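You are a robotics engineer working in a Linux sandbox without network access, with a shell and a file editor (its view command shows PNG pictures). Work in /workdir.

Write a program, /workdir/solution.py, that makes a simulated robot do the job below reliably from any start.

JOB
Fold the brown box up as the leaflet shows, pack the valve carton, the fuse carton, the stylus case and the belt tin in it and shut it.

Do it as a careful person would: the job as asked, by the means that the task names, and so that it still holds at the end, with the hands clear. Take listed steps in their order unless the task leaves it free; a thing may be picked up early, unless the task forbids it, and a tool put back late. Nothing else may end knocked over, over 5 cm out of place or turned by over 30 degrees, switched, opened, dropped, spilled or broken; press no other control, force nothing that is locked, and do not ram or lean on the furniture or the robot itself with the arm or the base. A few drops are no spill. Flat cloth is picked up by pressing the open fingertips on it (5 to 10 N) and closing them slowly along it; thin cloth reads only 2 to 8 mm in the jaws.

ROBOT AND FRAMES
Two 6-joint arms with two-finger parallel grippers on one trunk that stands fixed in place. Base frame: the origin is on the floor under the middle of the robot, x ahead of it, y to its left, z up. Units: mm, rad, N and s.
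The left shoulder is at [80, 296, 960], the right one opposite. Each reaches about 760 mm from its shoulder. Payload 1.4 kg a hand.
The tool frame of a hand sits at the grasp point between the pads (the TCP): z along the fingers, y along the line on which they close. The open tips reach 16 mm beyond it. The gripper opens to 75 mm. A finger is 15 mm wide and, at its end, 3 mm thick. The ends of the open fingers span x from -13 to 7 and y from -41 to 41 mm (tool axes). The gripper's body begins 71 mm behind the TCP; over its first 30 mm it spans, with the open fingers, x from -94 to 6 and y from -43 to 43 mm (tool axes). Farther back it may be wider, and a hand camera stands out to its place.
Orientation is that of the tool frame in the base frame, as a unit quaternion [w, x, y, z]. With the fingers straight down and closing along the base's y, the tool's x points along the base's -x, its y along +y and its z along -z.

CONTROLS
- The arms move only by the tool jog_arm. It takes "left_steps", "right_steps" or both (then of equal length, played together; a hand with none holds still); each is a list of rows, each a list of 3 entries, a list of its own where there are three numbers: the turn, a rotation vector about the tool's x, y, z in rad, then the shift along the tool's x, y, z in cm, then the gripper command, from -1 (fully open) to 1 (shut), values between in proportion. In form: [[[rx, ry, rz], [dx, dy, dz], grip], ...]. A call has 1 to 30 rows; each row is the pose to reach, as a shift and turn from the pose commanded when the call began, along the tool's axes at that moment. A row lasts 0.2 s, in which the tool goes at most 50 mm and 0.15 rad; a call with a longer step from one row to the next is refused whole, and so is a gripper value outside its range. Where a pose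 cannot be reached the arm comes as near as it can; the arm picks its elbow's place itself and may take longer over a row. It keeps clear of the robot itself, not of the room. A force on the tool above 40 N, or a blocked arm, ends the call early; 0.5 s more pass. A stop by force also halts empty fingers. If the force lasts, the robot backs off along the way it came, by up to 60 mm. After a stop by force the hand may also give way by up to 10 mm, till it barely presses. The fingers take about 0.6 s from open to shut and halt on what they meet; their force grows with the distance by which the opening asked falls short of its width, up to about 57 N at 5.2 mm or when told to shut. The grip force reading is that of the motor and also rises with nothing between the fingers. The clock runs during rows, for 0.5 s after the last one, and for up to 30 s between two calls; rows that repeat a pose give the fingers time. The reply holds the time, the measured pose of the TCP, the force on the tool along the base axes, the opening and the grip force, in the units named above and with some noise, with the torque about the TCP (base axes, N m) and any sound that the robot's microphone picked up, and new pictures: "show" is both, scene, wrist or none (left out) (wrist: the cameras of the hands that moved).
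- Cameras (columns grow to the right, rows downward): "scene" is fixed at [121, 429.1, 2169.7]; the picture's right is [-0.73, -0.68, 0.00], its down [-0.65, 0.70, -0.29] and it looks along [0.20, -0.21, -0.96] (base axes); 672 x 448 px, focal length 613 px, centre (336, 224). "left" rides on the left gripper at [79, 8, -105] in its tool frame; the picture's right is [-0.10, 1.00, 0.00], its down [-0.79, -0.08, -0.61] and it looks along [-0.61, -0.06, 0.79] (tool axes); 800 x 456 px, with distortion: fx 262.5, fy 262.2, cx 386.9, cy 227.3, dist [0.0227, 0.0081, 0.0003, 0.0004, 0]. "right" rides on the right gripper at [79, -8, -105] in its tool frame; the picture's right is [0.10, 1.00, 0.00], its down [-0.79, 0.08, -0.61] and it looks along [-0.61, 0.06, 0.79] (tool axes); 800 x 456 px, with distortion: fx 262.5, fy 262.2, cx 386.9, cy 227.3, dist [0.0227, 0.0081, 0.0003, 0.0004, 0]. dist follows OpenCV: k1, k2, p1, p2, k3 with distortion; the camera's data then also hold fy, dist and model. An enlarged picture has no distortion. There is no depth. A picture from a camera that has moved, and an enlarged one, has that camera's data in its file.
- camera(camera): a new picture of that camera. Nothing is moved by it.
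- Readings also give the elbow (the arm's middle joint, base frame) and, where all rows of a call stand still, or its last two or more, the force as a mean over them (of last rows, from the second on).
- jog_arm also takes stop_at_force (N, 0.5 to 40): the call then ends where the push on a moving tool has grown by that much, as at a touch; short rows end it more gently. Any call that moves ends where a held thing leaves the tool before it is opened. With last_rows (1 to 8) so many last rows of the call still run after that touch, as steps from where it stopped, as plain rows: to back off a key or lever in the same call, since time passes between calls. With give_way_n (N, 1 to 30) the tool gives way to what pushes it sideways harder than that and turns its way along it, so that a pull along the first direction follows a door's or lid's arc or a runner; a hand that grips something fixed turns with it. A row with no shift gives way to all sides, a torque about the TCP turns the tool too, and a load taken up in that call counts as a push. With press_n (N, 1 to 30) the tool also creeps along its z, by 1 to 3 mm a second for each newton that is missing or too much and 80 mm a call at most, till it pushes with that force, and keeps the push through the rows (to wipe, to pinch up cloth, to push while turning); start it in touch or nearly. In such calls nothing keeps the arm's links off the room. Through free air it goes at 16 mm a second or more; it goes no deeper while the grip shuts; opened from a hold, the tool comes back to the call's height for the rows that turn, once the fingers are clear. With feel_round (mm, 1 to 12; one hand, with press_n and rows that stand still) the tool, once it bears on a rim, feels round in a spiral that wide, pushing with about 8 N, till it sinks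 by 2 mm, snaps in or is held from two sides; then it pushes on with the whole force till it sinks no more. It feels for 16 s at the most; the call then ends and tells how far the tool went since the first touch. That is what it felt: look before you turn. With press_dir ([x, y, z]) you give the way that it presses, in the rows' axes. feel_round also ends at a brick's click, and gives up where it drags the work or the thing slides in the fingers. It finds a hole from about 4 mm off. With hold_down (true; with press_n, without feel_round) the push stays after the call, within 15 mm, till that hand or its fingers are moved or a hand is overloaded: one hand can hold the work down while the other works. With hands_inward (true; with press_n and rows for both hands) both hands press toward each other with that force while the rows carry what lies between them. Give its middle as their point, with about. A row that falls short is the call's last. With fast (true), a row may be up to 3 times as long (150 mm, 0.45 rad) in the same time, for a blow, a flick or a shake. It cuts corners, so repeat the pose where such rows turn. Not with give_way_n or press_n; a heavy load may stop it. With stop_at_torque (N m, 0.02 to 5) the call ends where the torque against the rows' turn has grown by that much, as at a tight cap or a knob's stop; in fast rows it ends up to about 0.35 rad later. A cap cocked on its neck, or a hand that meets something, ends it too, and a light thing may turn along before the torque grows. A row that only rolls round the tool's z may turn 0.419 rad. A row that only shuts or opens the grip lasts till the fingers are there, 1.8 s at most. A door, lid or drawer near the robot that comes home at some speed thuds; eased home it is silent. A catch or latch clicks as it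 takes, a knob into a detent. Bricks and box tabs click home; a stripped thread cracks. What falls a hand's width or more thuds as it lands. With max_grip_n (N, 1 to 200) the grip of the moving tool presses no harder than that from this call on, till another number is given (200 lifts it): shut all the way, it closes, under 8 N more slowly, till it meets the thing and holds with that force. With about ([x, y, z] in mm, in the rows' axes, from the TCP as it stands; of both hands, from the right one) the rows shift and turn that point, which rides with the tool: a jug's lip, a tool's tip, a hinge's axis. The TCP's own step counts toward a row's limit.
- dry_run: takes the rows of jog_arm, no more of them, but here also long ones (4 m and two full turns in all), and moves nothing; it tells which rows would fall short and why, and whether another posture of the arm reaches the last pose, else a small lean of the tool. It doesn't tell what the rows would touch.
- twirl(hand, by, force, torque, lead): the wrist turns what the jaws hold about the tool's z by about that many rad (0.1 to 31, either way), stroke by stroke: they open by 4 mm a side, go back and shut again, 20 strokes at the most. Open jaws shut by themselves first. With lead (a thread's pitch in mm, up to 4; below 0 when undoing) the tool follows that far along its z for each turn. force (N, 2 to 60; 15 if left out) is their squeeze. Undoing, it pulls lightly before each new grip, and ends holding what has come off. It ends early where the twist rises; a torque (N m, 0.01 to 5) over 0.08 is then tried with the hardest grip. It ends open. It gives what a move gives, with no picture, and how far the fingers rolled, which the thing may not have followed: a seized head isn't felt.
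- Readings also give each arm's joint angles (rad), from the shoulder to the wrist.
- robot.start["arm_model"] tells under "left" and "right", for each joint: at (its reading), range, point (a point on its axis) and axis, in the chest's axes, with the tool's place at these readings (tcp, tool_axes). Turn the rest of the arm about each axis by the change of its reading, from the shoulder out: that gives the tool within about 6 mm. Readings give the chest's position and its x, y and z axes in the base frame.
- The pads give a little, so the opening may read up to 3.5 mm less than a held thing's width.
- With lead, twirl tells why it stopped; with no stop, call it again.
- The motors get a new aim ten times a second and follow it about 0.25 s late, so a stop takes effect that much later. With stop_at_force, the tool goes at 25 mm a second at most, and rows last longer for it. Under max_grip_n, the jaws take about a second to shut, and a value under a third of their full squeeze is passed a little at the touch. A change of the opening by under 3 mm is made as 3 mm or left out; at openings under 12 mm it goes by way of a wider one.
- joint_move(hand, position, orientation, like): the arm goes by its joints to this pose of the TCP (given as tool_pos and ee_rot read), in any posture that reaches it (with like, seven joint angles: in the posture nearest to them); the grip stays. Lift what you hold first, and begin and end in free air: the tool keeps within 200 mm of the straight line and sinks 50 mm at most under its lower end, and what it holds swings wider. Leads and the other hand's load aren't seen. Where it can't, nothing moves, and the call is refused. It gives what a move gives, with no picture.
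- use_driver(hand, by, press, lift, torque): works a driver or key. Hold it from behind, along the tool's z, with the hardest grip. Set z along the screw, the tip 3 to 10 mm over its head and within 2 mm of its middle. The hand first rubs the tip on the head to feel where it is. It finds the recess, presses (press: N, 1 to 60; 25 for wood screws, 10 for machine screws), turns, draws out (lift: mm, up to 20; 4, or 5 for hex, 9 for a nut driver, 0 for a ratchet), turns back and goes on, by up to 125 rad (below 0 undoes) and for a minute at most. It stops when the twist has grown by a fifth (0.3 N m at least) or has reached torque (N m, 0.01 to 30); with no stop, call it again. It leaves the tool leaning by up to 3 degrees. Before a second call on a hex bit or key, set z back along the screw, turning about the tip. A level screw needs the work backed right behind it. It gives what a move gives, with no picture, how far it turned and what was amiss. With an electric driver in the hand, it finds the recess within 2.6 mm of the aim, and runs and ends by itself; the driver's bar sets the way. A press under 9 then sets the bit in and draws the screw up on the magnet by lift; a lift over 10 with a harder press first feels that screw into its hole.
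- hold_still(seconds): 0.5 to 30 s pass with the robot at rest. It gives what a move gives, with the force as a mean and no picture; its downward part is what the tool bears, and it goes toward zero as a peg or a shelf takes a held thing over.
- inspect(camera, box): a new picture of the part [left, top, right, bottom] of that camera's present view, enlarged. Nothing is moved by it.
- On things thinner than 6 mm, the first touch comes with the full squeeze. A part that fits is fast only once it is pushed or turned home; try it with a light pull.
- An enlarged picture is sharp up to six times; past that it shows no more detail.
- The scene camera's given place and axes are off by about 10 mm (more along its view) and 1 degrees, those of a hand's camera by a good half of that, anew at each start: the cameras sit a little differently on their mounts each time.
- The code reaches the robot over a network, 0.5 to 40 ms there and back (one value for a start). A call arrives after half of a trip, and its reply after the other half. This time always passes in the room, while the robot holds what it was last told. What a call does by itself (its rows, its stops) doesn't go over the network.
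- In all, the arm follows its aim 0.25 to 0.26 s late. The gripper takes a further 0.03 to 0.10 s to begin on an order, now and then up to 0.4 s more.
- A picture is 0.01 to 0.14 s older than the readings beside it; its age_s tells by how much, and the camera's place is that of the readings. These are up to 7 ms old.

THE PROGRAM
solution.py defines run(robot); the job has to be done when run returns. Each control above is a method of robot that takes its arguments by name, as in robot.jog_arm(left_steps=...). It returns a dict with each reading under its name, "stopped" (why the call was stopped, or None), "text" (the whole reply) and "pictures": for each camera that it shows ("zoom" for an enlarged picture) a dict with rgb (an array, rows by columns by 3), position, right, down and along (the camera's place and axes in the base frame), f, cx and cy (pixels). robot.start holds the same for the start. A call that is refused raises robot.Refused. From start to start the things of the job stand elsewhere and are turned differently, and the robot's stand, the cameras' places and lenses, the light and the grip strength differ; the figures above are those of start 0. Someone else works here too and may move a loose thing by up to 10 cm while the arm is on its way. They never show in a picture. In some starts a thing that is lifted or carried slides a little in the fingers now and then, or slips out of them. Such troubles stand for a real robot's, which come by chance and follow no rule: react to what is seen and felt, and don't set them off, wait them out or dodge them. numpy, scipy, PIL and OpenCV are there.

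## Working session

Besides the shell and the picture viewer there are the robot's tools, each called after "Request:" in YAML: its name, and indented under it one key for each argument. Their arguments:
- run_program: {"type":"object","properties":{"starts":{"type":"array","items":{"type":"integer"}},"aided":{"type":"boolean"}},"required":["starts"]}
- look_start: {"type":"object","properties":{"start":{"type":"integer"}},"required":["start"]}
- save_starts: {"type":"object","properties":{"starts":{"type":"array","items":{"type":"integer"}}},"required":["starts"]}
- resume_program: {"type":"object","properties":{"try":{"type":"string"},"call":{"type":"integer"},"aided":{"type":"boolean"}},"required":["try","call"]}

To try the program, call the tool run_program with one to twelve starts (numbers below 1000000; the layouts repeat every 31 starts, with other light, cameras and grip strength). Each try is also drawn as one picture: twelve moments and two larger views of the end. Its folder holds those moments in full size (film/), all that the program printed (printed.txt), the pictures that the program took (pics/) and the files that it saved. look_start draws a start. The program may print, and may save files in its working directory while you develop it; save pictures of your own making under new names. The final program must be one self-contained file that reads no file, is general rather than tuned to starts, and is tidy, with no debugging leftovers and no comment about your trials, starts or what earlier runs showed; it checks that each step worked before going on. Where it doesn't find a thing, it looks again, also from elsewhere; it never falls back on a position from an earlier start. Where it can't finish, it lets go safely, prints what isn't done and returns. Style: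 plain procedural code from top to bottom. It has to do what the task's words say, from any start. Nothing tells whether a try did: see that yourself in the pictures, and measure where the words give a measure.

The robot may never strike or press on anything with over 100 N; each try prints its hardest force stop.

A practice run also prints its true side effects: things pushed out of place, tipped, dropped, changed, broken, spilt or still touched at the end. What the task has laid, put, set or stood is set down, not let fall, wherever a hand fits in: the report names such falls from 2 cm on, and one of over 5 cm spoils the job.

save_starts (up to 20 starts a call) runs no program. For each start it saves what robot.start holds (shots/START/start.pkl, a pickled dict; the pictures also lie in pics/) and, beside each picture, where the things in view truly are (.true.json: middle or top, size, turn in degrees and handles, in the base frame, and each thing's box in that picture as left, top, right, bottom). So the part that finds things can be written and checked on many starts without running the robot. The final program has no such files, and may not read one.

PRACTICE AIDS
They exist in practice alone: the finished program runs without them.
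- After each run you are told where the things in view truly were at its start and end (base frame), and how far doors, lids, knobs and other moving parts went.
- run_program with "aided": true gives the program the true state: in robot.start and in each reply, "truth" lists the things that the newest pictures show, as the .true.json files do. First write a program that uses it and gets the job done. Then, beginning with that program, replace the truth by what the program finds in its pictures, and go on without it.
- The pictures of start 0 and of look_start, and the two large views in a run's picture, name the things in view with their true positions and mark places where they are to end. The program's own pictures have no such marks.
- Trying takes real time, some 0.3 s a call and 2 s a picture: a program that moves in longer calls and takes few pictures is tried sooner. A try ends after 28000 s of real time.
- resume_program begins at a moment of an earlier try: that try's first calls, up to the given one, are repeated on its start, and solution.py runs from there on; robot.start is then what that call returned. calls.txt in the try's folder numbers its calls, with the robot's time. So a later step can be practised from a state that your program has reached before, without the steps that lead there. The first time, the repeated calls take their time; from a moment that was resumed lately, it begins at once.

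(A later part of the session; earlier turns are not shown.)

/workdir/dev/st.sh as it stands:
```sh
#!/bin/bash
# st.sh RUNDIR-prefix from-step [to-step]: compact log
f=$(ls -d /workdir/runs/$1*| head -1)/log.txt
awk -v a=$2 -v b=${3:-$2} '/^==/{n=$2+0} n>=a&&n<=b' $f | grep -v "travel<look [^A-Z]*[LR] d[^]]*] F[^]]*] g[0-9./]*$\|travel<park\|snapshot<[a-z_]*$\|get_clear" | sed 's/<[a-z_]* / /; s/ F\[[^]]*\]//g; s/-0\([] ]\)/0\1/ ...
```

Request:
run_program:
  starts: [836876,613865,865930,112849,523694,805272,296751,68407]
  aided: true

```text
start 836876: the program ran to its end; ended at 1379 s after 563 calls; force stops 0; side effects: none; picture: runs/116_start836876/film.png
truly, at the start (base frame, mm): brown box middle [519.0, 294.0, 741.0], turned 29.0 degrees; valve carton middle [431.0, -19.0, 762.0], turned -90.0 degrees; brown box inside top [519.0, 296.0, 743.0], turned 29.0 degrees; fuse carton middle [498.0, -51.0, 762.0], turned -105.0 degrees; stylus case middle [571.0, -24.0, 760.0], turned -84.0 degrees; belt tin middle [642.0, -61.0, 759.0], turned -96.0 degrees; brown box left side middle [414.0, 236.0, 741.0], turned to 0.0 degrees (shut 90.0, open 0.0); brown box left back ear middle [369.0, 317.0, 741.0], turned to 0.0 degrees (shut 90.0, open 0.0); brown box left front ear middle [460.0, 153.0, 741.0], turned to -0.0 degrees (shut 90.0, open 0.0); brown box left lid wing middle [334.0, 402.0, 741.0], turned to 0.0 degrees (shut 90.0, open 0.0); brown box back wall middle [474.0, 376.0, 741.0], turned to -0.0 degrees (shut 90.0, open 0.0); brown box front wall middle [565.0, 213.0, 741.0], turned to -0.0 degrees (shut 90.0, open 0.0); brown box wall top middle [578.0, 189.0, 741.0], turned to -0.0 degrees (shut 90.0, open 0.0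); brown box inner wall middle [591.0, 165.0, 741.0], turned to -0.0 degrees (shut 90.0, open 0.0); brown box lid middle [432.0, 453.0, 741.0], turned to -0.0 degrees (shut 90.0, open 0.0); order board middle [544.0, -41.0, 745.0], turned -96.0 degrees
truly, at the end (base frame, mm): brown box middle [414.0, 143.0, 741.0], turned -10.0 degrees; brown box inside top [414.0, 145.0, 743.0], turned -10.0 degrees; brown box left lid wing middle [325.0, 165.0, 768.0], turned to 92.1 degrees (shut 90.0, open 0.0); brown box left side middle [319.0, 161.0, 766.0], turned to 89.7 degrees (shut 90.0, open 0.0); brown box back wall middle [426.0, 212.0, 766.0], turned to 87.5 degrees (shut 90.0, open 0.0); brown box lid middle [415.0, 150.0, 786.0], turned to 95.2 degrees (shut 90.0, open 0.0); brown box wall top middle [402.0, 79.0, 790.0], turned to 90.5 degrees (shut 90.0, open 0.0); brown box lid flap middle [403.0, 87.0, 764.0], turned to 84.4 degrees (shut 90.0, open 0.0); brown box inner wall middle [402.0, 82.0, 766.0], turned to 88.7 degrees (shut 90.0, open 0.0); brown box front wall middle [401.0, 75.0, 766.0], turned to 89.4 degrees (shut 90.0, open 0.0); brown box right side middle [509.0, 126.0, 766.0], turned to 89.7 degrees (shut 90.0, open 0.0)
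truly, parts that move: brown box left side turns from 90 (shut) to 0 (open) degrees: 0 at the start, 0 to 136.8 on the way, 89.7 at the end; brown box left back ear turns from 90 (shut) to 0 (open) degrees: 0 at the start, -2.5 to 139.5 on the way, 89.4 at the end; brown box left front ear turns from 90 (shut) to 0 (open) degrees: -0 at the start, -2.5 to 139.7 on the way, 89.6 at the end; brown box left lid wing turns from 90 (shut) to 0 (open) degrees: 0 at the start, 0 to 168.5 on the way, 92.1 at the end; brown box back wall turns from 90 (shut) to 0 (open) degrees: -0 at the start, -0.8 to 90.5 on the way, 87.5 at the end; brown box front wall turns from 90 (shut) to 0 (open) degrees: -0 at the start, -4.8 to 91.3 on the way, 89.4 at the end; brown box wall top turns from 90 (shut) to 0 (open) degrees: -0 at the start, -0 to 97.8 on the way, 90.5 at the end; brown box inner wall turns from 90 (shut) to 0 (open) degrees: -0 at the start, -0 to 106 on the way, 88.7 at the end
While trying to roll the front wall over the ears: there is no room for the next step
While trying to raise the back wall: the box has been moved
0:37 1:36 2:49 3:65 4:33 5:101 6:5 7:39 8:52 9:22 10:38 11:25 12:12 13:12 14:13 15:16 16:7 real 1189s cpu 145s

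start 613865: the program ran to its end; ended at 1285 s after 522 calls; force stops 0; side effects: none; picture: runs/116_start613865/film.png
truly, at the start (base frame, mm): brown box middle [390.0, 222.0, 741.0], turned -18.0 degrees; valve carton middle [357.0, -269.0, 762.0], turned 7.0 degrees; brown box inside top [391.0, 223.0, 743.0], turned -18.0 degrees; fuse carton middle [381.0, -198.0, 762.0], turned -8.0 degrees; stylus case middle [345.0, -129.0, 760.0], turned 13.0 degrees; belt tin middle [374.0, -53.0, 759.0], turned 1.0 degrees; order board middle [365.0, -153.0, 745.0], turned 1.0 degrees; brown box front wall middle [362.0, 133.0, 741.0], turned to -0.0 degrees (shut 90.0, open 0.0); brown box wall top middle [353.0, 107.0, 741.0], turned to -0.0 degrees (shut 90.0, open 0.0); brown box inner wall middle [345.0, 81.0, 741.0], turned to -0.0 degrees (shut 90.0, open 0.0); brown box left front ear middle [247.0, 169.0, 741.0], turned to -0.0 degrees (shut 90.0, open 0.0); brown box left side middle [276.0, 259.0, 741.0], turned to 0.0 degrees (shut 90.0, open 0.0); putty tin middle [520.0, -325.0, 757.0], turned -100.0 degrees; brown box right front ear middle [476.0, 94.0, 741.0], turned to -0.0 degrees (shut 90.0, open 0.0); brown box right side middle [505.0, 185.0, 741.0], turned to 0.0 degrees (shut 90.0, open 0.0); brown box back wall middle [419.0, 311.0, 741.0], turned to -0.0 degrees (shut 90.0, open 0.0)
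truly, at the end (base frame, mm): brown box middle [358.0, 158.0, 741.0], turned -4.0 degrees; brown box inside top [358.0, 160.0, 743.0], turned -4.0 degrees; brown box left back ear middle [293.0, 229.0, 766.0], turned to 89.5 degrees (shut 90.0, open 0.0); brown box back wall middle [363.0, 228.0, 766.0], turned to 87.6 degrees (shut 90.0, open 0.0); brown box left lid wing middle [267.0, 170.0, 768.0], turned to 93.4 degrees (shut 90.0, open 0.0); brown box left side middle [261.0, 165.0, 766.0], turned to 89.7 degrees (shut 90.0, open 0.0); brown box lid middle [358.0, 165.0, 786.0], turned to 95.4 degrees (shut 90.0, open 0.0); putty tin middle [520.0, -325.0, 757.0], turned -100.0 degrees; order board middle [365.0, -153.0, 745.0], turned 1.0 degrees; brown box left front ear middle [286.0, 98.0, 766.0], turned to 89.6 degrees (shut 90.0, open 0.0); brown box wall top middle [353.0, 93.0, 790.0], turned to 89.8 degrees (shut 90.0, open 0.0); brown box lid flap middle [353.0, 101.0, 763.0], turned to 84.3 degrees (shut 90.0, open 0.0); brown box right side middle [454.0, 151.0, 766.0], turned to 89.7 degrees (shut 90.0, open 0.0); brown box inner wall middle [353.0, 96.0, 766.0], turned to 89.3 degrees (shut 90.0, open 0.0); brown box front wall middle [353.0, 89.0, 766.0], turned to 89.4 degrees (shut 90.0, open 0.0); record brush middle [615.0, -325.0, 759.0], turned -8.0 degrees
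truly, parts that move: brown box front wall turns from 90 (shut) to 0 (open) degrees: -0 at the start, -3.6 to 91.2 on the way, 89.4 at the end; brown box wall top turns from 90 (shut) to 0 (open) degrees: -0 at the start, -0.2 to 96.9 on the way, 89.8 at the end; brown box inner wall turns from 90 (shut) to 0 (open) degrees: -0 at the start, -0 to 106.1 on the way, 89.3 at the end; brown box left front ear turns from 90 (shut) to 0 (open) degrees: -0 at the start, -2.3 to 139.6 on the way, 89.6 at the end; brown box left side turns from 90 (shut) to 0 (open) degrees: 0 at the start, 0 to 136.7 on the way, 89.7 at the end; brown box right front ear turns from 90 (shut) to 0 (open) degrees: -0 at the start, -2.7 to 140.1 on the way, 89.6 at the end; brown box right side turns from 90 (shut) to 0 (open) degrees: 0 at the start, 0 to 137 on the way, 89.7 at the end; brown box back wall turns from 90 (shut) to 0 (open) degrees: -0 at the start, -0.8 to 90.5 on the way, 87.6 at the end
0:37 1:35 2:39 3:66 4:35 5:50 6:14 7:53 8:53 9:30 10:29 11:15 12:17 13:12 14:13 15:16 16:7 real 1083s cpu 120s

start 865930: the program ran to its end; ended at 1263 s after 500 calls; force stops 1, the hardest at 40 N; side effects: none; picture: runs/116_start865930/film.png
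truly, at the start (base frame, mm): brown box middle [497.0, 162.0, 741.0], turned 1.0 degrees; valve carton middle [595.0, -106.0, 762.0], turned 97.0 degrees; brown box inside top [497.0, 164.0, 743.0], turned 1.0 degrees; fuse carton middle [525.0, -82.0, 762.0], turned 82.0 degrees; stylus case middle [455.0, -118.0, 760.0], turned 103.0 degrees; belt tin middle [380.0, -89.0, 759.0], turned 91.0 degrees; brown box left side middle [377.0, 159.0, 741.0], turned to 0.0 degrees (shut 90.0, open 0.0); brown box left front ear middle [379.0, 64.0, 741.0], turned to -0.0 degrees (shut 90.0, open 0.0); order board middle [480.0, -97.0, 745.0], turned 91.0 degrees; brown box left back ear middle [375.0, 251.0, 741.0], turned to 0.0 degrees (shut 90.0, open 0.0); brown box inner wall middle [501.0, 14.0, 741.0], turned to 0.0 degrees (shut 90.0, open 0.0); brown box front wall middle [500.0, 69.0, 741.0], turned to -0.0 degrees (shut 90.0, open 0.0); brown box wall top middle [500.0, 41.0, 741.0], turned to -0.0 degrees (shut 90.0, open 0.0); brown box back wall middle [495.0, 255.0, 741.0], turned to -0.0 degrees (shut 90.0, open 0.0); brown box left lid wing middle [383.0, 343.0, 741.0], turned to 0.0 degrees (shut 90.0, open 0.0); putty tin middle [570.0, -325.0, 757.0], turned -100.0 degrees
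truly, at the end (base frame, mm): brown box middle [394.0, 76.0, 741.0], turned -4.0 degrees; brown box inside top [394.0, 78.0, 743.0], turned -4.0 degrees; brown box left back ear middle [329.0, 147.0, 766.0], turned to 89.4 degrees (shut 90.0, open 0.0); brown box back wall middle [399.0, 146.0, 766.0], turned to 87.6 degrees (shut 90.0, open 0.0); brown box left lid wing middle [304.0, 88.0, 768.0], turned to 94.0 degrees (shut 90.0, open 0.0); brown box left side middle [298.0, 83.0, 766.0], turned to 89.7 degrees (shut 90.0, open 0.0); putty tin middle [570.0, -325.0, 757.0], turned -100.0 degrees; brown box lid middle [395.0, 83.0, 786.0], turned to 95.3 degrees (shut 90.0, open 0.0)
truly, parts that move: brown box left side turns from 90 (shut) to 0 (open) degrees: 0 at the start, 0 to 136.6 on the way, 89.7 at the end; brown box left front ear turns from 90 (shut) to 0 (open) degrees: -0 at the start, -2.4 to 140 on the way, 89.6 at the end; brown box left back ear turns from 90 (shut) to 0 (open) degrees: 0 at the start, -2.3 to 139 on the way, 89.4 at the end; brown box inner wall turns from 90 (shut) to 0 (open) degrees: 0 at the start, 0 to 106 on the way, 89.3 at the end; brown box front wall turns from 90 (shut) to 0 (open) degrees: -0 at the start, -2.7 to 91.3 on the way, 89.4 at the end; brown box wall top turns from 90 (shut) to 0 (open) degrees: -0 at the start, -0.1 to 97.2 on the way, 90.8 at the end; brown box back wall turns from 90 (shut) to 0 (open) degrees: -0 at the start, -0.8 to 90.5 on the way, 87.6 at the end; brown box left lid wing turns from 90 (shut) to 0 (open) degrees: 0 at the start, 0 to 170.3 on the way, 94 at the end
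While trying to fold the right side up: a move ended early: stopped in row 14 (left hand): the force on the tool passed its limit at 40 N (the readings are from after the stop); the commanded pose is now the measured one
0:37 1:36 2:52 3:66 4:32 5:49 6:5 7:40 8:53 9:22 10:31 11:15 12:12 13:13 14:13 15:16 16:7 real 1099s cpu 132s

start 112849: the program ran to its end; ended at 1334 s after 513 calls; force stops 0; side effects: none; picture: runs/116_start112849/film.png
truly, at the start (base frame, mm): brown box middle [482.0, 141.0, 741.0], turned -2.0 degrees; valve carton middle [364.0, -198.0, 762.0], turned -78.0 degrees; brown box inside top [482.0, 143.0, 743.0], turned -2.0 degrees; fuse carton middle [436.0, -216.0, 762.0], turned -93.0 degrees; stylus case middle [502.0, -175.0, 760.0], turned -72.0 degrees; belt tin middle [580.0, -197.0, 759.0], turned -84.0 degrees; brown box left side middle [362.0, 145.0, 741.0], turned to 0.0 degrees (shut 90.0, open 0.0); brown box left front ear middle [359.0, 50.0, 741.0], turned to -0.0 degrees (shut 90.0, open 0.0); brown box left back ear middle [365.0, 238.0, 741.0], turned to 0.0 degrees (shut 90.0, open 0.0); brown box front wall middle [479.0, 48.0, 741.0], turned to -0.0 degrees (shut 90.0, open 0.0); brown box wall top middle [478.0, 21.0, 741.0], turned to -0.0 degrees (shut 90.0, open 0.0); order board middle [479.0, -197.0, 745.0], turned -84.0 degrees; brown box back wall middle [485.0, 235.0, 741.0], turned to -0.0 degrees (shut 90.0, open 0.0); brown box inner wall middle [478.0, -6.0, 741.0], turned to -0.0 degrees (shut 90.0, open 0.0); brown box left lid wing middle [378.0, 329.0, 741.0], turned to 0.0 degrees (shut 90.0, open 0.0); brown box lid middle [488.0, 323.0, 741.0], turned to -0.0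 degrees (shut 90.0, open 0.0)
truly, at the end (base frame, mm): brown box middle [391.0, 36.0, 741.0], turned -10.0 degrees; brown box inside top [391.0, 37.0, 743.0], turned -10.0 degrees; putty tin middle [570.0, -425.0, 757.0], turned -100.0 degrees; brown box left back ear middle [334.0, 113.0, 766.0], turned to 89.4 degrees (shut 90.0, open 0.0); order board middle [479.0, -197.0, 745.0], turned -84.0 degrees; brown box back wall middle [403.0, 105.0, 766.0], turned to 87.6 degrees (shut 90.0, open 0.0); brown box left lid wing middle [302.0, 57.0, 768.0], turned to 93.9 degrees (shut 90.0, open 0.0); brown box left side middle [295.0, 53.0, 766.0], turned to 89.7 degrees (shut 90.0, open 0.0); brown box wall top middle [379.0, -29.0, 790.0], turned to 85.7 degrees (shut 90.0, open 0.0); brown box lid middle [392.0, 43.0, 786.0], turned to 95.4 degrees (shut 90.0, open 0.0)
truly, parts that move: brown box left side turns from 90 (shut) to 0 (open) degrees: 0 at the start, 0 to 136.7 on the way, 89.7 at the end; brown box left front ear turns from 90 (shut) to 0 (open) degrees: -0 at the start, -2.4 to 141.1 on the way, 89.6 at the end; brown box left back ear turns from 90 (shut) to 0 (open) degrees: 0 at the start, -2.4 to 139.6 on the way, 89.4 at the end; brown box front wall turns from 90 (shut) to 0 (open) degrees: -0 at the start, -5.8 to 91.3 on the way, 89.4 at the end; brown box wall top turns from 90 (shut) to 0 (open) degrees: -0 at the start, -0.1 to 97.8 on the way, 85.7 at the end; brown box back wall turns from 90 (shut) to 0 (open) degrees: -0 at the start, -0.8 to 90.5 on the way, 87.6 at the end; brown box inner wall turns from 90 (shut) to 0 (open) degrees: -0 at the start, -0 to 106.8 on the way, 93.6 at the end; brown box left lid wing turns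 from 90 (shut) to 0 (open) degrees: 0 at the start, 0 to 169.7 on the way, 93.9 at the end
While trying to fold the ears in: a move ended early: row 1 (row 1: the arm can't take that pose from this posture; short by 0.0 mm and 0.052 rad)
0:39 1:29 2:41 3:77 4:35 5:50 6:5 7:48 8:45 9:24 10:28 11:26 12:14 13:15 14:13 15:16 16:7 real 1171s cpu 206s

start 523694: the program ran to its end; ended at 1225 s after 497 calls; force stops 1, the hardest at 40 N; side effects: none; picture: runs/116_start523694/film.png
truly, at the start (base frame, mm): brown box middle [476.0, 35.0, 741.0], turned -13.0 degrees; valve carton middle [376.0, -237.0, 762.0], turned -108.0 degrees; brown box inside top [476.0, 37.0, 743.0], turned -13.0 degrees; fuse carton middle [430.0, -288.0, 762.0], turned -123.0 degrees; stylus case middle [508.0, -284.0, 760.0], turned -102.0 degrees; belt tin middle [565.0, -342.0, 759.0], turned -114.0 degrees; brown box left side middle [358.0, 62.0, 741.0], turned to 0.0 degrees (shut 90.0, open 0.0); brown box left front ear middle [337.0, -30.0, 741.0], turned to -0.0 degrees (shut 90.0, open 0.0); brown box left back ear middle [379.0, 153.0, 741.0], turned to 0.0 degrees (shut 90.0, open 0.0); brown box front wall middle [455.0, -56.0, 741.0], turned to -0.0 degrees (shut 90.0, open 0.0); brown box wall top middle [449.0, -82.0, 741.0], turned to -0.0 degrees (shut 90.0, open 0.0); brown box inner wall middle [443.0, -108.0, 741.0], turned to -0.0 degrees (shut 90.0, open 0.0); brown box back wall middle [496.0, 126.0, 741.0], turned to -0.0 degrees (shut 90.0, open 0.0); brown box left lid wing middle [410.0, 240.0, 741.0], turned to 0.0 degrees (shut 90.0, open 0.0); order board middle [477.0, -293.0, 745.0], turned -114.0 degrees; brown box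 lid middle [516.0, 212.0, 741.0], turned to -0.0 degrees (shut 90.0, open 0.0)
truly, at the end (base frame, mm): brown box middle [405.0, 76.0, 741.0], turned -3.0 degrees; brown box inside top [405.0, 78.0, 743.0], turned -3.0 degrees; order board middle [477.0, -293.0, 745.0], turned -114.0 degrees; brown box left back ear middle [339.0, 146.0, 766.0], turned to 89.4 degrees (shut 90.0, open 0.0); brown box back wall middle [409.0, 146.0, 766.0], turned to 87.6 degrees (shut 90.0, open 0.0); putty tin middle [570.0, -475.0, 757.0], turned -100.0 degrees; brown box left lid wing middle [315.0, 86.0, 768.0], turned to 94.9 degrees (shut 90.0, open 0.0); brown box left side middle [309.0, 82.0, 766.0], turned to 89.7 degrees (shut 90.0, open 0.0); brown box lid middle [405.0, 83.0, 786.0], turned to 95.4 degrees (shut 90.0, open 0.0)
truly, parts that move: brown box left side turns from 90 (shut) to 0 (open) degrees: 0 at the start, 0 to 136.5 on the way, 89.7 at the end; brown box left front ear turns from 90 (shut) to 0 (open) degrees: -0 at the start, -2.2 to 140 on the way, 89.6 at the end; brown box left back ear turns from 90 (shut) to 0 (open) degrees: 0 at the start, -2.2 to 139.2 on the way, 89.4 at the end; brown box front wall turns from 90 (shut) to 0 (open) degrees: -0 at the start, -6.1 to 91.3 on the way, 89.4 at the end; brown box wall top turns from 90 (shut) to 0 (open) degrees: -0 at the start, -0.1 to 97.9 on the way, 89.4 at the end; brown box inner wall turns from 90 (shut) to 0 (open) degrees: -0 at the start, -0 to 106.8 on the way, 89.7 at the end; brown box back wall turns from 90 (shut) to 0 (open) degrees: -0 at the start, -0.7 to 90.5 on the way, 87.6 at the end; brown box left lid wing turns from 90 (shut) to 0 (open) degrees: 0 at the start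, 0 to 170.1 on the way, 94.9 at the end
While trying to fold the left side up: a move ended early: stopped in row 12 (left hand): the force on the tool passed its limit at 40 N (the readings are from after the stop); the commanded pose is now the measured one
0:37 1:48 2:31 3:66 4:35 5:51 6:5 7:38 8:52 9:25 10:29 11:14 12:13 13:12 14:13 15:20 16:7 real 1036s cpu 104s

start 805272: the program ran to its end; ended at 868 s after 348 calls; force stops 0; side effects: none; picture: runs/116_start805272/film.png
truly, at the start (base frame, mm): brown box middle [441.0, 135.0, 741.0], turned 15.0 degrees; valve carton middle [369.0, -139.0, 762.0], turned -86.0 degrees; brown box inside top [440.0, 137.0, 743.0], turned 15.0 degrees; fuse carton middle [438.0, -166.0, 762.0], turned -101.0 degrees; stylus case middle [510.0, -134.0, 760.0], turned -80.0 degrees; belt tin middle [584.0, -167.0, 759.0], turned -92.0 degrees; brown box left side middle [324.0, 104.0, 741.0], turned to 0.0 degrees (shut 90.0, open 0.0); brown box left back ear middle [300.0, 193.0, 741.0], turned to 0.0 degrees (shut 90.0, open 0.0); brown box left front ear middle [349.0, 12.0, 741.0], turned to -0.0 degrees (shut 90.0, open 0.0); brown box left lid wing middle [286.0, 284.0, 741.0], turned to 0.0 degrees (shut 90.0, open 0.0); brown box back wall middle [416.0, 225.0, 741.0], turned to -0.0 degrees (shut 90.0, open 0.0); brown box front wall middle [465.0, 45.0, 741.0], turned to -0.0 degrees (shut 90.0, open 0.0); brown box wall top middle [472.0, 19.0, 741.0], turned to -0.0 degrees (shut 90.0, open 0.0); brown box lid middle [393.0, 310.0, 741.0], turned to -0.0 degrees (shut 90.0, open 0.0); brown box inner wall middle [479.0, -7.0, 741.0], turned to -0.0 degrees (shut 90.0, open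 0.0); brown box lid flap middle [371.0, 391.0, 741.0], turned to 0.0 degrees (shut 90.0, open 0.0)
truly, at the end (base frame, mm): brown box middle [395.0, 202.0, 742.0], turned -7.0 degrees; valve carton middle [369.0, -139.0, 762.0], turned -86.0 degrees; brown box inside top [395.0, 204.0, 743.0], turned -7.0 degrees; fuse carton middle [438.0, -166.0, 762.0], turned -101.0 degrees; stylus case middle [510.0, -134.0, 760.0], turned -80.0 degrees; belt tin middle [584.0, -167.0, 759.0], turned -92.0 degrees; brown box left lid wing middle [307.0, 398.0, 742.0], turned to 0.4 degrees (shut 90.0, open 0.0); brown box left back ear middle [304.0, 307.0, 765.0], turned to -1.0 degrees (shut 90.0, open 0.0); brown box lid middle [416.0, 382.0, 741.0], turned to 0.0 degrees (shut 90.0, open 0.0); brown box lid flap middle [426.0, 465.0, 742.0], turned to 0.0 degrees (shut 90.0, open 0.0); brown box left side middle [293.0, 214.0, 765.0], turned to 76.8 degrees (shut 90.0, open 0.0); brown box back wall middle [406.0, 295.0, 742.0], turned to -0.0 degrees (shut 90.0, open 0.0); brown box left front ear middle [312.0, 140.0, 771.0], turned to 78.5 degrees (shut 90.0, open 0.0); brown box right back ear middle [511.0, 282.0, 764.0], turned to 1.2 degrees (shut 90.0, open 0.0); brown box right lid wing middle [526.0, 372.0, 742.0], turned to 0.5 degrees (shut 90.0, open 0.0); putty tin middle [570.0, -375.0, 757.0], turned -100.0 degrees
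truly, parts that move: brown box left side turns from 90 (shut) to 0 (open) degrees: 0 at the start, 0 to 136.7 on the way, 76.8 at the end; brown box left back ear turns from 90 (shut) to 0 (open) degrees: 0 at the start, -2.4 to 0.1 on the way, -1 at the end; brown box left front ear turns from 90 (shut) to 0 (open) degrees: -0 at the start, -2.4 to 140.9 on the way, 78.5 at the end; brown box left lid wing turns from 90 (shut) to 0 (open) degrees: 0 at the start, 0 to 0.4 on the way, 0.4 at the end; brown box back wall turns from 90 (shut) to 0 (open) degrees: -0 at the start, -0.6 to 1.2 on the way, -0 at the end; brown box front wall turns from 90 (shut) to 0 (open) degrees: -0 at the start, -5.4 to 0.2 on the way, -0 at the end; brown box wall top turns from 90 (shut) to 0 (open) degrees: -0 at the start, -0.1 to 1.4 on the way, -0 at the end; brown box lid turns from 90 (shut) to 0 (open) degrees: -0 at the start, -0.1 to 0.1 on the way, 0 at the end
While trying to fold the ears in: the left hand met something on its way to the right back ear
While trying to fold the ears in: the left arm does not reach [535. 329. 829.]
While trying to fold the ears in: the left arm does not reach [534. 327. 816.]
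While trying to fold the ears in: the left arm does not reach [533. 327. 816.]
While trying to fold the ears in: the left arm does not reach [533. 325. 823.]
While trying to fold the ears in: the left arm does not reach [526. 310. 816.]
While trying to fold the ears in: the left arm does not reach [526. 309. 816.]
While trying to fold the ears in: the left arm does not reach [525. 307. 823.]
While trying to fold the ears in: the left arm does not reach [525. 306. 823.]
While trying to fold the ears in: the left arm does not reach [525. 306. 823.]
While trying to fold the ears in: the left arm does not reach [525. 303. 816.]
While trying to fold the ears in: the left arm does not reach [525. 303. 823.]
While trying to fold the ears in: the left arm does not reach [524. 302. 823.]
While trying to fold the ears in: the left arm does not reach [524. 301. 823.]
While trying to fold the ears in: the left arm does not reach [524. 300. 823.]
While trying to fold the ears in: the left arm does not reach [524. 301. 823.]
While trying to fold the ears in: the left arm does not reach [524. 300. 823.]
While trying to fold the ears in: the left arm does not reach [524. 299. 823.]
While trying to fold the ears in: the left arm does not reach [523. 300. 823.]
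While trying to fold the ears in: the left arm does not reach [524. 298. 823.]
Not done: fold the ears in; raise the front wall; roll the front wall over the ears; lock the tabs; fold the left wing; fold the right wing; fold the lid's flap; raise the back wall; pack the valve carton; pack the fuse carton; pack the stylus case; pack the belt tin; shut the lid; press the lid and the tabs home.
0:37 1:35 2:29 3:243 FAILED real 655s cpu 74s

start 296751: the program ran to its end; ended at 1385 s after 582 calls; force stops 0; side effects: none; picture: runs/116_start296751/film.png
truly, at the start (base frame, mm): brown box middle [379.0, 262.0, 741.0], turned 21.0 degrees; valve carton middle [489.0, -73.0, 762.0], turned 98.0 degrees; brown box inside top [379.0, 264.0, 743.0], turned 21.0 degrees; fuse carton middle [418.0, -51.0, 762.0], turned 83.0 degrees; stylus case middle [350.0, -88.0, 760.0], turned 104.0 degrees; belt tin middle [274.0, -61.0, 759.0], turned 92.0 degrees; brown box left side middle [267.0, 219.0, 741.0], turned to 0.0 degrees (shut 90.0, open 0.0); brown box back wall middle [346.0, 349.0, 741.0], turned to -0.0 degrees (shut 90.0, open 0.0); brown box left back ear middle [233.0, 305.0, 741.0], turned to 0.0 degrees (shut 90.0, open 0.0); brown box front wall middle [413.0, 175.0, 741.0], turned to -0.0 degrees (shut 90.0, open 0.0); brown box left front ear middle [301.0, 130.0, 741.0], turned to -0.0 degrees (shut 90.0, open 0.0); brown box wall top middle [423.0, 150.0, 741.0], turned to -0.0 degrees (shut 90.0, open 0.0); brown box lid middle [314.0, 431.0, 741.0], turned to -0.0 degrees (shut 90.0, open 0.0); brown box right side middle [492.0, 306.0, 741.0], turned to 0.0 degrees (shut 90.0, open 0.0); brown box left lid wing middle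 [210.0, 394.0, 741.0], turned to 0.0 degrees (shut 90.0, open 0.0); brown box inner wall middle [433.0, 125.0, 741.0], turned to -0.0 degrees (shut 90.0, open 0.0)
truly, at the end (base frame, mm): brown box middle [361.0, 140.0, 741.0], turned -11.0 degrees; brown box inside top [361.0, 141.0, 743.0], turned -11.0 degrees; brown box back wall middle [375.0, 208.0, 766.0], turned to 87.5 degrees (shut 90.0, open 0.0); brown box left lid wing middle [272.0, 162.0, 769.0], turned to 91.3 degrees (shut 90.0, open 0.0); brown box left side middle [266.0, 159.0, 766.0], turned to 89.7 degrees (shut 90.0, open 0.0); putty tin middle [470.0, -275.0, 757.0], turned -100.0 degrees; brown box lid middle [362.0, 147.0, 787.0], turned to 95.0 degrees (shut 90.0, open 0.0); brown box left front ear middle [282.0, 88.0, 766.0], turned to 89.6 degrees (shut 90.0, open 0.0); brown box wall top middle [348.0, 75.0, 790.0], turned to 85.4 degrees (shut 90.0, open 0.0); record brush middle [565.0, -275.0, 759.0], turned -8.0 degrees; brown box lid flap middle [350.0, 83.0, 764.0], turned to 84.0 degrees (shut 90.0, open 0.0); brown box inner wall middle [349.0, 78.0, 766.0], turned to 94.3 degrees (shut 90.0, open 0.0); wooden case middle [575.0, -440.0, 755.0], turned -90.0 degrees; brown box front wall middle [347.0, 72.0, 766.0], turned to 89.4 degrees (shut 90.0, open 0.0); brown box right side middle [456.0, 121.0, 766.0], turned to 89.7 degrees (shut 90.0, open 0.0); order board middle [374.0, -67.0, 745.0], turned 92.0 degrees
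truly, parts that move: brown box left side turns from 90 (shut) to 0 (open) degrees: 0 at the start, 0 to 137.3 on the way, 89.7 at the end; brown box back wall turns from 90 (shut) to 0 (open) degrees: -0 at the start, -0.6 to 90.6 on the way, 87.5 at the end; brown box left back ear turns from 90 (shut) to 0 (open) degrees: 0 at the start, -2.9 to 139.2 on the way, 89.4 at the end; brown box front wall turns from 90 (shut) to 0 (open) degrees: -0 at the start, -2.8 to 91.3 on the way, 89.4 at the end; brown box left front ear turns from 90 (shut) to 0 (open) degrees: -0 at the start, -2.9 to 139.4 on the way, 89.6 at the end; brown box wall top turns from 90 (shut) to 0 (open) degrees: -0 at the start, -0.1 to 98.3 on the way, 85.4 at the end; brown box lid turns from 90 (shut) to 0 (open) degrees: -0 at the start, -0.5 to 95 on the way, 95 at the end; brown box right side turns from 90 (shut) to 0 (open) degrees: 0 at the start, 0 to 136.7 on the way, 89.7 at the end
While trying to fold the right wing: the left hand did not get hold of the right lid wing
0:37 1:46 2:36 3:66 4:67 5:62 6:6 7:47 8:68 9:22 10:28 11:25 12:12 13:12 14:24 15:16 16:7 real 1168s cpu 134s

start 68407: the program ran to its end; ended at 1301 s after 541 calls; force stops 0; side effects: none; picture: runs/116_start68407/film.png
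truly, at the start (base frame, mm): brown box middle [483.0, 174.0, 741.0], turned 13.0 degrees; valve carton middle [644.0, -190.0, 762.0], turned 106.0 degrees; brown box inside top [482.0, 176.0, 743.0], turned 13.0 degrees; fuse carton middle [571.0, -177.0, 762.0], turned 90.0 degrees; stylus case middle [508.0, -223.0, 760.0], turned 112.0 degrees; belt tin middle [429.0, -206.0, 759.0], turned 99.0 degrees; brown box left side middle [365.0, 147.0, 741.0], turned to -0.0 degrees (shut 90.0, open 0.0); brown box left front ear middle [387.0, 54.0, 741.0], turned to -0.0 degrees (shut 90.0, open 0.0); brown box left back ear middle [344.0, 237.0, 741.0], turned to 0.0 degrees (shut 90.0, open 0.0); brown box front wall middle [504.0, 84.0, 741.0], turned to -0.0 degrees (shut 90.0, open 0.0); brown box wall top middle [510.0, 57.0, 741.0], turned to -0.0 degrees (shut 90.0, open 0.0); brown box inner wall middle [516.0, 31.0, 741.0], turned to -0.0 degrees (shut 90.0, open 0.0); brown box back wall middle [461.0, 265.0, 741.0], turned to -0.0 degrees (shut 90.0, open 0.0); brown box left lid wing middle [333.0, 329.0, 741.0], turned to 0.0 degrees (shut 90.0, open 0.0); brown box lid middle [441.0, 351.0, 741.0], turned to -0.0 degrees (shut 90.0, open 0.0); brown box right side middle [600.0, 202.0, 741.0], turned to 0.0 degrees (shut 90.0, open 0.0)
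truly, at the end (base frame, mm): brown box middle [441.0, 2.0, 741.0], turned -11.0 degrees; brown box inside top [441.0, 4.0, 743.0], turned -11.0 degrees; order board middle [529.0, -199.0, 745.0], turned 99.0 degrees; brown box left back ear middle [385.0, 80.0, 766.0], turned to 89.4 degrees (shut 90.0, open 0.0); putty tin middle [620.0, -375.0, 757.0], turned -100.0 degrees; brown box wall top middle [428.0, -63.0, 790.0], turned to 87.1 degrees (shut 90.0, open 0.0); brown box front wall middle [427.0, -66.0, 766.0], turned to 89.4 degrees (shut 90.0, open 0.0); brown box inner wall middle [429.0, -59.0, 766.0], turned to 92.2 degrees (shut 90.0, open 0.0)
truly, parts that move: brown box left side turns from 90 (shut) to 0 (open) degrees: -0 at the start, -0 to 137 on the way, 89.7 at the end; brown box left front ear turns from 90 (shut) to 0 (open) degrees: -0 at the start, -2.5 to 139.5 on the way, 89.6 at the end; brown box left back ear turns from 90 (shut) to 0 (open) degrees: 0 at the start, -2.7 to 140.1 on the way, 89.4 at the end; brown box front wall turns from 90 (shut) to 0 (open) degrees: -0 at the start, -5.2 to 91.1 on the way, 89.4 at the end; brown box wall top turns from 90 (shut) to 0 (open) degrees: -0 at the start, -0.1 to 97.7 on the way, 87.1 at the end; brown box inner wall turns from 90 (shut) to 0 (open) degrees: -0 at the start, -0 to 106.6 on the way, 92.2 at the end; brown box back wall turns from 90 (shut) to 0 (open) degrees: -0 at the start, -0.6 to 90.6 on the way, 87.5 at the end; brown box left lid wing turns from 90 (shut) to 0 (open) degrees: 0 at the start, 0 to 170.2 on the way, 92.4 at the end
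0:37 1:44 2:47 3:65 4:35 5:52 6:5 7:58 8:48 9:22 10:37 11:29 12:12 13:13 14:13 15:16 16:7 real 1122s cpu 119s
```

```bash
cd /workdir && dev/st.sh 116_start805272 3 3 | grep -v "^#[0-9]* \(leave_hold\|follow\)" | cut -c1-170 | awk 'NR<=4 || (NR>=16 && NR<=48)'; for r in runs/116_*; do echo $r $(awk '/^== 3 /,/^== 4 /' $r/log.txt | grep -m1 PLAN) $(awk '/^== 3 /,/^== 4 /' $r/log.txt | grep "^#[0-9]* \(take_hold\)" | sed 's/.* L d\(\[[^]]*\]\).*/\1/' | head -5); done
```

```text
== 3 fold the ears in
#102 travel L d[-1 1 -1] g32 
   fit match 0.83 support 101 doubt 1.0 {}
   APPROACH take_hold left match 0.83 support 101 doubt 1.0 shift [-5 0 0] 0.1
   APPROACH fold_ears right match 0.86 support 126 doubt 0.5 shift [-3 2 -3] 0.0
#114 fold_ears R d[1 -2 -4] g0.0/38
#115 travel L d[1 1 -2] g46 
#116 take_hold L d[0 2 -1] g46 
#117 set_jaws L d[0 2 -2] g2.1/55
#118 fold_ear L d[0 3 -1] g2.1/55 LF0 LS84
#119 fold_ear L d[-3 -6 -1] g2.1/56 brown[397 232 743 -3 1] LF140 IW2 FW-5
#120 fold_ear L d[-5 0 -2] g2.1/55 LF81 FW-3
#121 fold_ear L d[-2 -4 -2] g2.1/55 LF141
#122 fold_ear L d[-4 2 -2] g2.1/55 brown[399 232 744 -4 0] LF82
#123 fold_ear L d[-2 -4 -2] g2.1/54 LF141
#124 fold_ear L d[-4 1 -2] g2.1/55 LF81
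#125 set_jaws L d[-3 0 -2] g30 brown[399 232 742 -4 0] LF79 IW0 LS77 FW-1
#127 travel L d[0 0 -2] g46 
#128 take_hold L d[-2 0 -2] g46 
#129 set_jaws L d[-1 0 -4] g2.1/55 RS82
#130 fold_ear L d[0 0 -4] g2.1/55 RS84
#131 fold_ear L d[6 -12 -3] g2.4/55 brown[407 234 743 -7 1] RF128 FW-3
#132 fold_ear L d[11 -4 -3] g2.1/54 RF76
#133 fold_ear L d[7 -12 -4] g2.2/55 RF131 FW-1
#134 fold_ear L d[11 -4 -3] g2.1/55 RF76 IW2 FW-4 RS82
#135 fold_ear L d[7 -11 -5] g2.1/55 RF132 IW0 FW0
#136 fold_ear L d[11 -4 -2] g2.1/55 RF76 IW2 FW-4
#137 set_jaws L d[4 -1 -1] g30 RF74 FW-2 RS78
#139 travel L d[0 0 -2] g45 IW0
#140 take_hold L d[19 0 9] g45 RB-5 RS55
   !! While trying to fold the ears in: the left hand met something on its way to the right back ear
#145 travel L d[4 -2 -2] g74 
   fit match 0.85 support 166 doubt 0.5 {'LF': (77, 1.0), 'RF': (77, 4.0)}
#147 travel L d[0 0 2] g74 
   fit match 0.71 support 118 doubt 0.5 {'RF': (73, 0.8)}
   LOOK [404 235 -6] err [-1 1 1] LF75/79
   PLAN [404 235 -6] margin 26 worth 0 
runs/116_start112849 PLAN [394 244 -3] margin 26 worth 0 [-1 1 -1] [-1 3 -2] [-2 0 -1] [-1 -1 -1] [-2 -1 -1]
runs/116_start296751 PLAN [398 314 4] margin 22 worth 0 [-2 1 -2] [-2 2 -1] [-1 1 -2] [-2 1 -0] [-2 -3 -3]
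runs/116_start523694 PLAN [395 279 -3] margin 26 worth 0 [-1 -0 -1] [-1 1 -1] [-1 0 0] [-0 0 -1] [-1 -1 -0]
runs/116_start613865 PLAN [396 281 -4] margin 26 worth 0 [-1 -0 -0] [-2 2 -1] [0 -1 4] [-3 1 -1] [-1 -1 -0]
runs/116_start68407 PLAN [394 318 -3] margin 26 worth 0 [-1 -2 -1] [-2 2 -1] [-2 -1 2] [-1 1 0] [-2 -2 -1]
runs/116_start805272 PLAN [395 233 -2] margin 26 worth 0 [-1 -0 -0] [-0 2 -1] [-2 0 -2] [19 0 9]
runs/116_start836876 PLAN [393 354 -3] margin 26 worth 0 [-2 -1 -2] [-2 2 -3] [-1 2 -1] [0 1 -1] [-1 -2 -2]
runs/116_start865930 PLAN [396 294 -3] margin 23 worth 0 [-2 -0 -1] [-2 1 -0] [-2 -0 -2] [-2 2 -1] [-3 -1 -1]
```

```bash
cd /workdir && cat runs/116_*/log.txt | grep APPROACH | sed 's/[][]/ /g' | awk '{k=$2" "$3; n[k]++; m=$5; if(!(k in lo)||m<lo[k])lo[k]=m; s[k]+=m; d=sqrt($11*$11+$12*$12+$13*$13); if(d>hi[k])hi[k]=d; sd[k]+=d; if(m<0.4||d>12)bad[k]++} END{for(k in n) printf "%-28s n %3d match mean %.2f min %.2f shift mean %.1f max %.1f alarms %d\n",k,n[k],s[k]/n[k],lo[k],sd[k]/n[k],hi[k],bad[k]}' | sort
```

```text
drag_to left                 n   8 match mean 0.90 min 0.86 shift mean 3.1 max 5.0 alarms 0
flatten_wing left            n  15 match mean 0.80 min 0.67 shift mean 3.7 max 5.0 alarms 0
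fold_ears right              n  28 match mean 0.82 min 0.74 shift mean 4.1 max 7.5 alarms 0
fold_flap left               n  39 match mean 0.78 min 0.42 shift mean 4.2 max 14.2 alarms 1
press_wall_top right         n  21 match mean 0.87 min 0.58 shift mean 7.4 max 10.2 alarms 0
raise_flap left              n  46 match mean 0.80 min 0.41 shift mean 3.4 max 9.1 alarms 0
shut_lid left                n   7 match mean 0.70 min 0.64 shift mean 9.7 max 23.5 alarms 1
take_hold left               n  73 match mean 0.75 min 0.38 shift mean 3.4 max 12.2 alarms 2
```

```bash
cd /workdir && for r in runs/116_* runs/108_*; do echo $(basename $r) $(awk '/^== 3 /,/^== 4 /' $r/log.txt | grep "PLAN\|LOOK" | cut -c4-36 | sed -n '$p') '|' $(awk '/^== 3 /,/^== 4 /' $r/log.txt | grep "^#[0-9]* fold_ear<" | grep "\(LF\|RF\|RB\|LB\)1[0-9][0-9]" | awk 'NR%3==1' | sed 's/.* L d\(\[[^]]*\]\).*\(\(LF\|RF\|RB\|LB\)1[0-9][0-9]\).*/\2\1/; s/-0/0/g' | head -4) '|' $(awk '/^== 3 /,/^== 4 /' $r/log.txt | grep -m1 PLAN | cut -c8-22) $(awk '/^== 3 /,/^== 4 /' $r/log.txt | grep  "fold_ear<.*brown" | tail -1 | sed 's/.*\(brown[^]]*\]\).*/\1/'); done; dev/st.sh 116_start112849 3 3 | grep -B4 -A3 '!!' | cut -c1-150
```

```text
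116_start112849 LOOK [404 244 -7] err [3 -7 -1] | LF141[-2 -4 -1] RF129[6 -12 -4] RB139[-3 -3 -2] LB139[1 -3 1] | [394 244 -3] m brown[401 250 742 -6 0]
116_start296751 LOOK [398 316 3] err [-1 -2 0] | LF139[-2 -3 0] RF135[-2 -3 -2] RB138[-2 2 -2] LB139[-3 5 1] | [398 314 4] ma brown[399 316 744 3 1]
116_start523694 LOOK [394 279 -3] err [-3 -3 -0] | LF140[-2 -5 0] RF135[-1 -4 -1] RB140[-1 1 -1] LB139[1 0 2] | [395 279 -3] m brown[396 279 744 -2 2]
116_start613865 LOOK [396 280 -4] err [2 -4 -0] | LF139[-2 -4 0] RF140[1 -2 3] RB138[-2 0 -2] LB140[-1 1 1] | [396 281 -4] m brown[396 282 743 -4 0]
116_start68407 LOOK [392 319 -3] err [-2 -5 0] | LF139[-2 -4 0] RF140[-1 1 0] RB135[-4 4 -3] LB140[-2 -1 -1] | [394 318 -3] m
116_start805272 PLAN [394 205 -7] margin 24 worth | LF140[-3 -6 -1] RF128[6 -12 -3] | [395 233 -2] m brown[407 234 743 -7 1]
116_start836876 LOOK [394 356 -3] err [-2 2 -0] | LF140[-2 -4 -1] RF136[2 -4 -1] RB139[0 2 -2] LB139[-1 2 -2] | [393 354 -3] m brown[396 352 742 -3 0]
116_start865930 LOOK [396 293 -4] err [-0 1 -1] | LF140[-2 -3 0] RF136[-2 -2 -1] RB140[-3 -1 0] LB139[-1 0 1] | [396 294 -3] m
108_start135257 LOOK [404 345 -10] err [-2 6 -0] | LF139[1 -3 1] RF141[1 1 5] RB139[1 3 -1] LB140[-1 0 -1] | [405 343 -11]
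108_start151963 LOOK [408 320 -11] err [-3 -2 0] | LF139[-3 -5 -1] RF140[2 -4 4] RB137[-3 1 -3] LB140[-2 2 -2] | [409 320 -10] brown[410 320 742 -11 0]
108_start274607 LOOK [388 235 -4] err [2 -7 -1] | LF142[-4 -3 -1] RF132[1 -10 0] RB141[1 -3 -1] LB138[-1 6 2] | [388 234 -3] m brown[389 239 745 -4 1]
108_start518767 LOOK [391 289 -3] err [1 3 -1] | LF140[-4 -6 -1] RF135[1 -6 0] RB140[-1 -2 -2] LB139[-2 3 1] | [391 290 -2] m brown[391 284 744 -3 0]
108_start593691 LOOK [409 270 -10] err [1 -5 -0] | LF140[-3 -3 -1] RF140[0 -2 3] RB139[-2 0 -1] LB139[-1 1 -1] | [410 270 -10]
108_start788507 LOOK [406 267 -11] err [-4 -2 0] | LF139[-3 -5 -1] RF140[1 -3 3] RB134[-4 3 -2] LB140[-1 0 -1] | [408 268 -11] brown[410 267 742 -11 0]
108_start791365 LOOK [394 331 -3] err [-2 2 1] | LF140[-1 -2 -1] RF140[-1 -1 2] RB135[-2 5 -1] LB139[-3 3 0] | [395 331 -3] m
108_start79585 LOOK [406 295 -11] err [1 -6 -1] | LF139[-4 -6 0] RF140[0 -3 3] RB139[-2 -1 -2] LB140[-2 2 0] | [407 295 -10] brown[406 298 743 -11 1]
108_start830443 LOOK [388 301 -3] err [-2 4 0] | LF140[-2 -4 0] RF140[-1 -2 2] RB139[-3 -1 -2] LB140[-1 0 1] | [389 301 -2] m brown[389 295 743 -3 1]
108_start876319 LOOK [406 282 -11] err [-3 -2 -1] | LF140[-2 -5 -1] RF138[5 -3 3] RB140[-1 -1 -1] LB139[1 2 0] | [405 281 -10] brown[412 282 744 -11 0]
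#142 fold_ear L d[12 -4 -2] g2.1/51 RF77 IW2 FW-4
#143 fold_ear L d[8 -11 -3] g2.1/51 RF133 IW0 FW1
#144 fold_ear L d[12 -3 -1] g2.1/51 RF77 IW2 FW-4 RS80
#145 set_jaws L d[13 -4 -1] g30 RF75 IW0 FW-1 RS78
   !! While trying to fold the ears in: a move ended early: row 1 (row 1: the arm can't take that pose from this posture; short by
#150 anchor<park
#151 travel L d[2 0 0] g74 
   fit match 0.87 support 157 doubt 0.5 {'LF': (79, 1.0), 'RF': (0, 4.3)}
```

```bash
cd /workdir && sed -n 140,147p runs/116_start112849/calls.txt | cut -c1-260; grep -n -B1 -A22 "^def solve_arm" src/a_kin.py | cut -c1-170; grep -n -A12 "^def joints_for" src/a_kin.py | cut -c1-170; grep -n "^LOWEST\|^HIGHEST\|^FRICTION_LAG\|^STIFF" src/a_kin.py; head -12 dev/bench.py
```

```text
140 437.4 s jog_arm
141 440.2 s jog_arm
142 443.0 s jog_arm
143 445.7 s jog_arm
144 448.5 s jog_arm
145 449.9 s jog_arm
146 452.1 s jog_arm
147 457.0 s jog_arm
172-
173:def solve_arm(hand, T):
174-    """The joint angles that give a pose or an array of poses, and how far the elbow is stretched (1: straight)."""
175-    side, R = SIDE[hand], T[..., :3, :3]
176-    wx, wy, wz = np.moveaxis(T[..., :3, 3] - R @ WRIST_TO_TIPS - SHOULDER[hand], -1, 0)
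177-    swing = np.arctan2(wy, wx)
178-    c, s = np.cos(swing)[..., None], np.sin(swing)[..., None]
179-    out, across, up = c * R[..., 0, :] + s * R[..., 1, :], c * R[..., 1, :] - s * R[..., 0, :], R[..., 2, :]
180-    pitch = np.arctan2(out[..., 2], up[..., 2]) % (2 * np.pi)
181-    tilt = -np.arcsin(np.clip(across[..., 2], -1, 1))
182-    ahead = np.cos(pitch) * out[..., 0] - np.sin(pitch) * up[..., 0]
183-    along = np.sin(pitch) * out[..., 0] + np.cos(pitch) * up[..., 0]
184-    roll = np.arctan2(np.cos(tilt) * across[..., 0] + np.sin(tilt) * along, ahead)
185-    far, high = np.hypot(wx, wy) - 20 - WRIST_LINK * np.sin(pitch), wz - WRIST_LINK * np.cos(pitch)
186-    stretch = (far ** 2 + high ** 2 - UPPER_ARM ** 2 - FOREARM ** 2) / (2 * UPPER_ARM * FOREARM)
187-    bend = np.arccos(np.clip(stretch, -1, 1))
188-    lift = np.arctan2(far, high) - np.arctan2(FOREARM * np.sin(bend), UPPER_ARM + FOREARM * np.cos(bend))
189-    elbow = bend + FOREARM_BEND
190-    q = np.stack([-side * swing, lift, elbow, pitch - lift - elbow, np.pi / 2 - side * tilt, -side * roll], -1)
191-    return q, stretch
192-
193-
194-def joints_for(hand, T):
195-    """The readings at which the fingertips truly are at T, and the room left to the nearest limit (below 0: none)."""
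194:def joints_for(hand, T):
195-    """The readings at which the fingertips truly are at T, and the room left to the nearest limit (below 0: none)."""
196-    q, stretch = solve_arm(hand, shift(-S.errors[hand][6:9]) @ T)
197-    q = q - np.radians(S.errors[hand][:6])
198-    return q, np.minimum(np.minimum(q - LOWEST, HIGHEST - q).min(-1), 2 * (1 - stretch) - 0.06)
199-
200-
201-def finger_corners(gap, sign):
202-    """The hull of one finger in the hand's frame."""
203-    sections = [(0, -6, 2.3), (-26, -29, 7), (-46, -46, 17), (-70, -88, 32)]
204-    corners = [(x, sign * (gap / 2 + y), z) for z, back, thick in sections for x in (6, back) for y in (0, thick)]
205-    return np.array(corners, float)
206-
136:LOWEST = np.array([-2.583, -1.536, 0.035, -1.536, 0.035, -2.059])
137:HIGHEST = np.array([3.019, 2.059, 3.054, 1.536, 3.107, 2.059])
138:STIFFNESS = np.array([80, 80, 80, 18, 11, 11.0]) * 1000
139:FRICTION_LAG = np.radians([0.15, 0.42, 0.42, 0.42, 0.3, 0.22])
"""bench.py make | TAG [patch.py] : box fits on saved views against the truth"""
import sys,multiprocessing as mp,re
exec(open('/workdir/dev/t_spots.py').read().replace("__name__=='__main__'","False"))
if sys.argv[1]=='make':
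    cases=[];rng=np.random.default_rng(0)
    for d in sorted(sum((glob.glob(f'/workdir/runs/{r}*') for r in ('091','101','105','107')),[])):
        states,views,spots,pics=pickle.load(open(d+'/states.pkl','rb'));fits=[l for l in open(d+'/log.txt') if 'fit match' in l];seen=set()
        for l,(call,cam,box,angles,doubtful,hands,truth) in zip(fits,views):
            b=truth.get('brown box')
            if not b or call in seen or 'lid flap' in doubtful and 'lid' in doubtful: continue
            seen.add(call);true=planar(on_table(*b['centre'][:2],b['yaw'])@shift([0,1.9,0]))
            if (abs(planar(box)-true)>[14,14,4]).any(): continue
```

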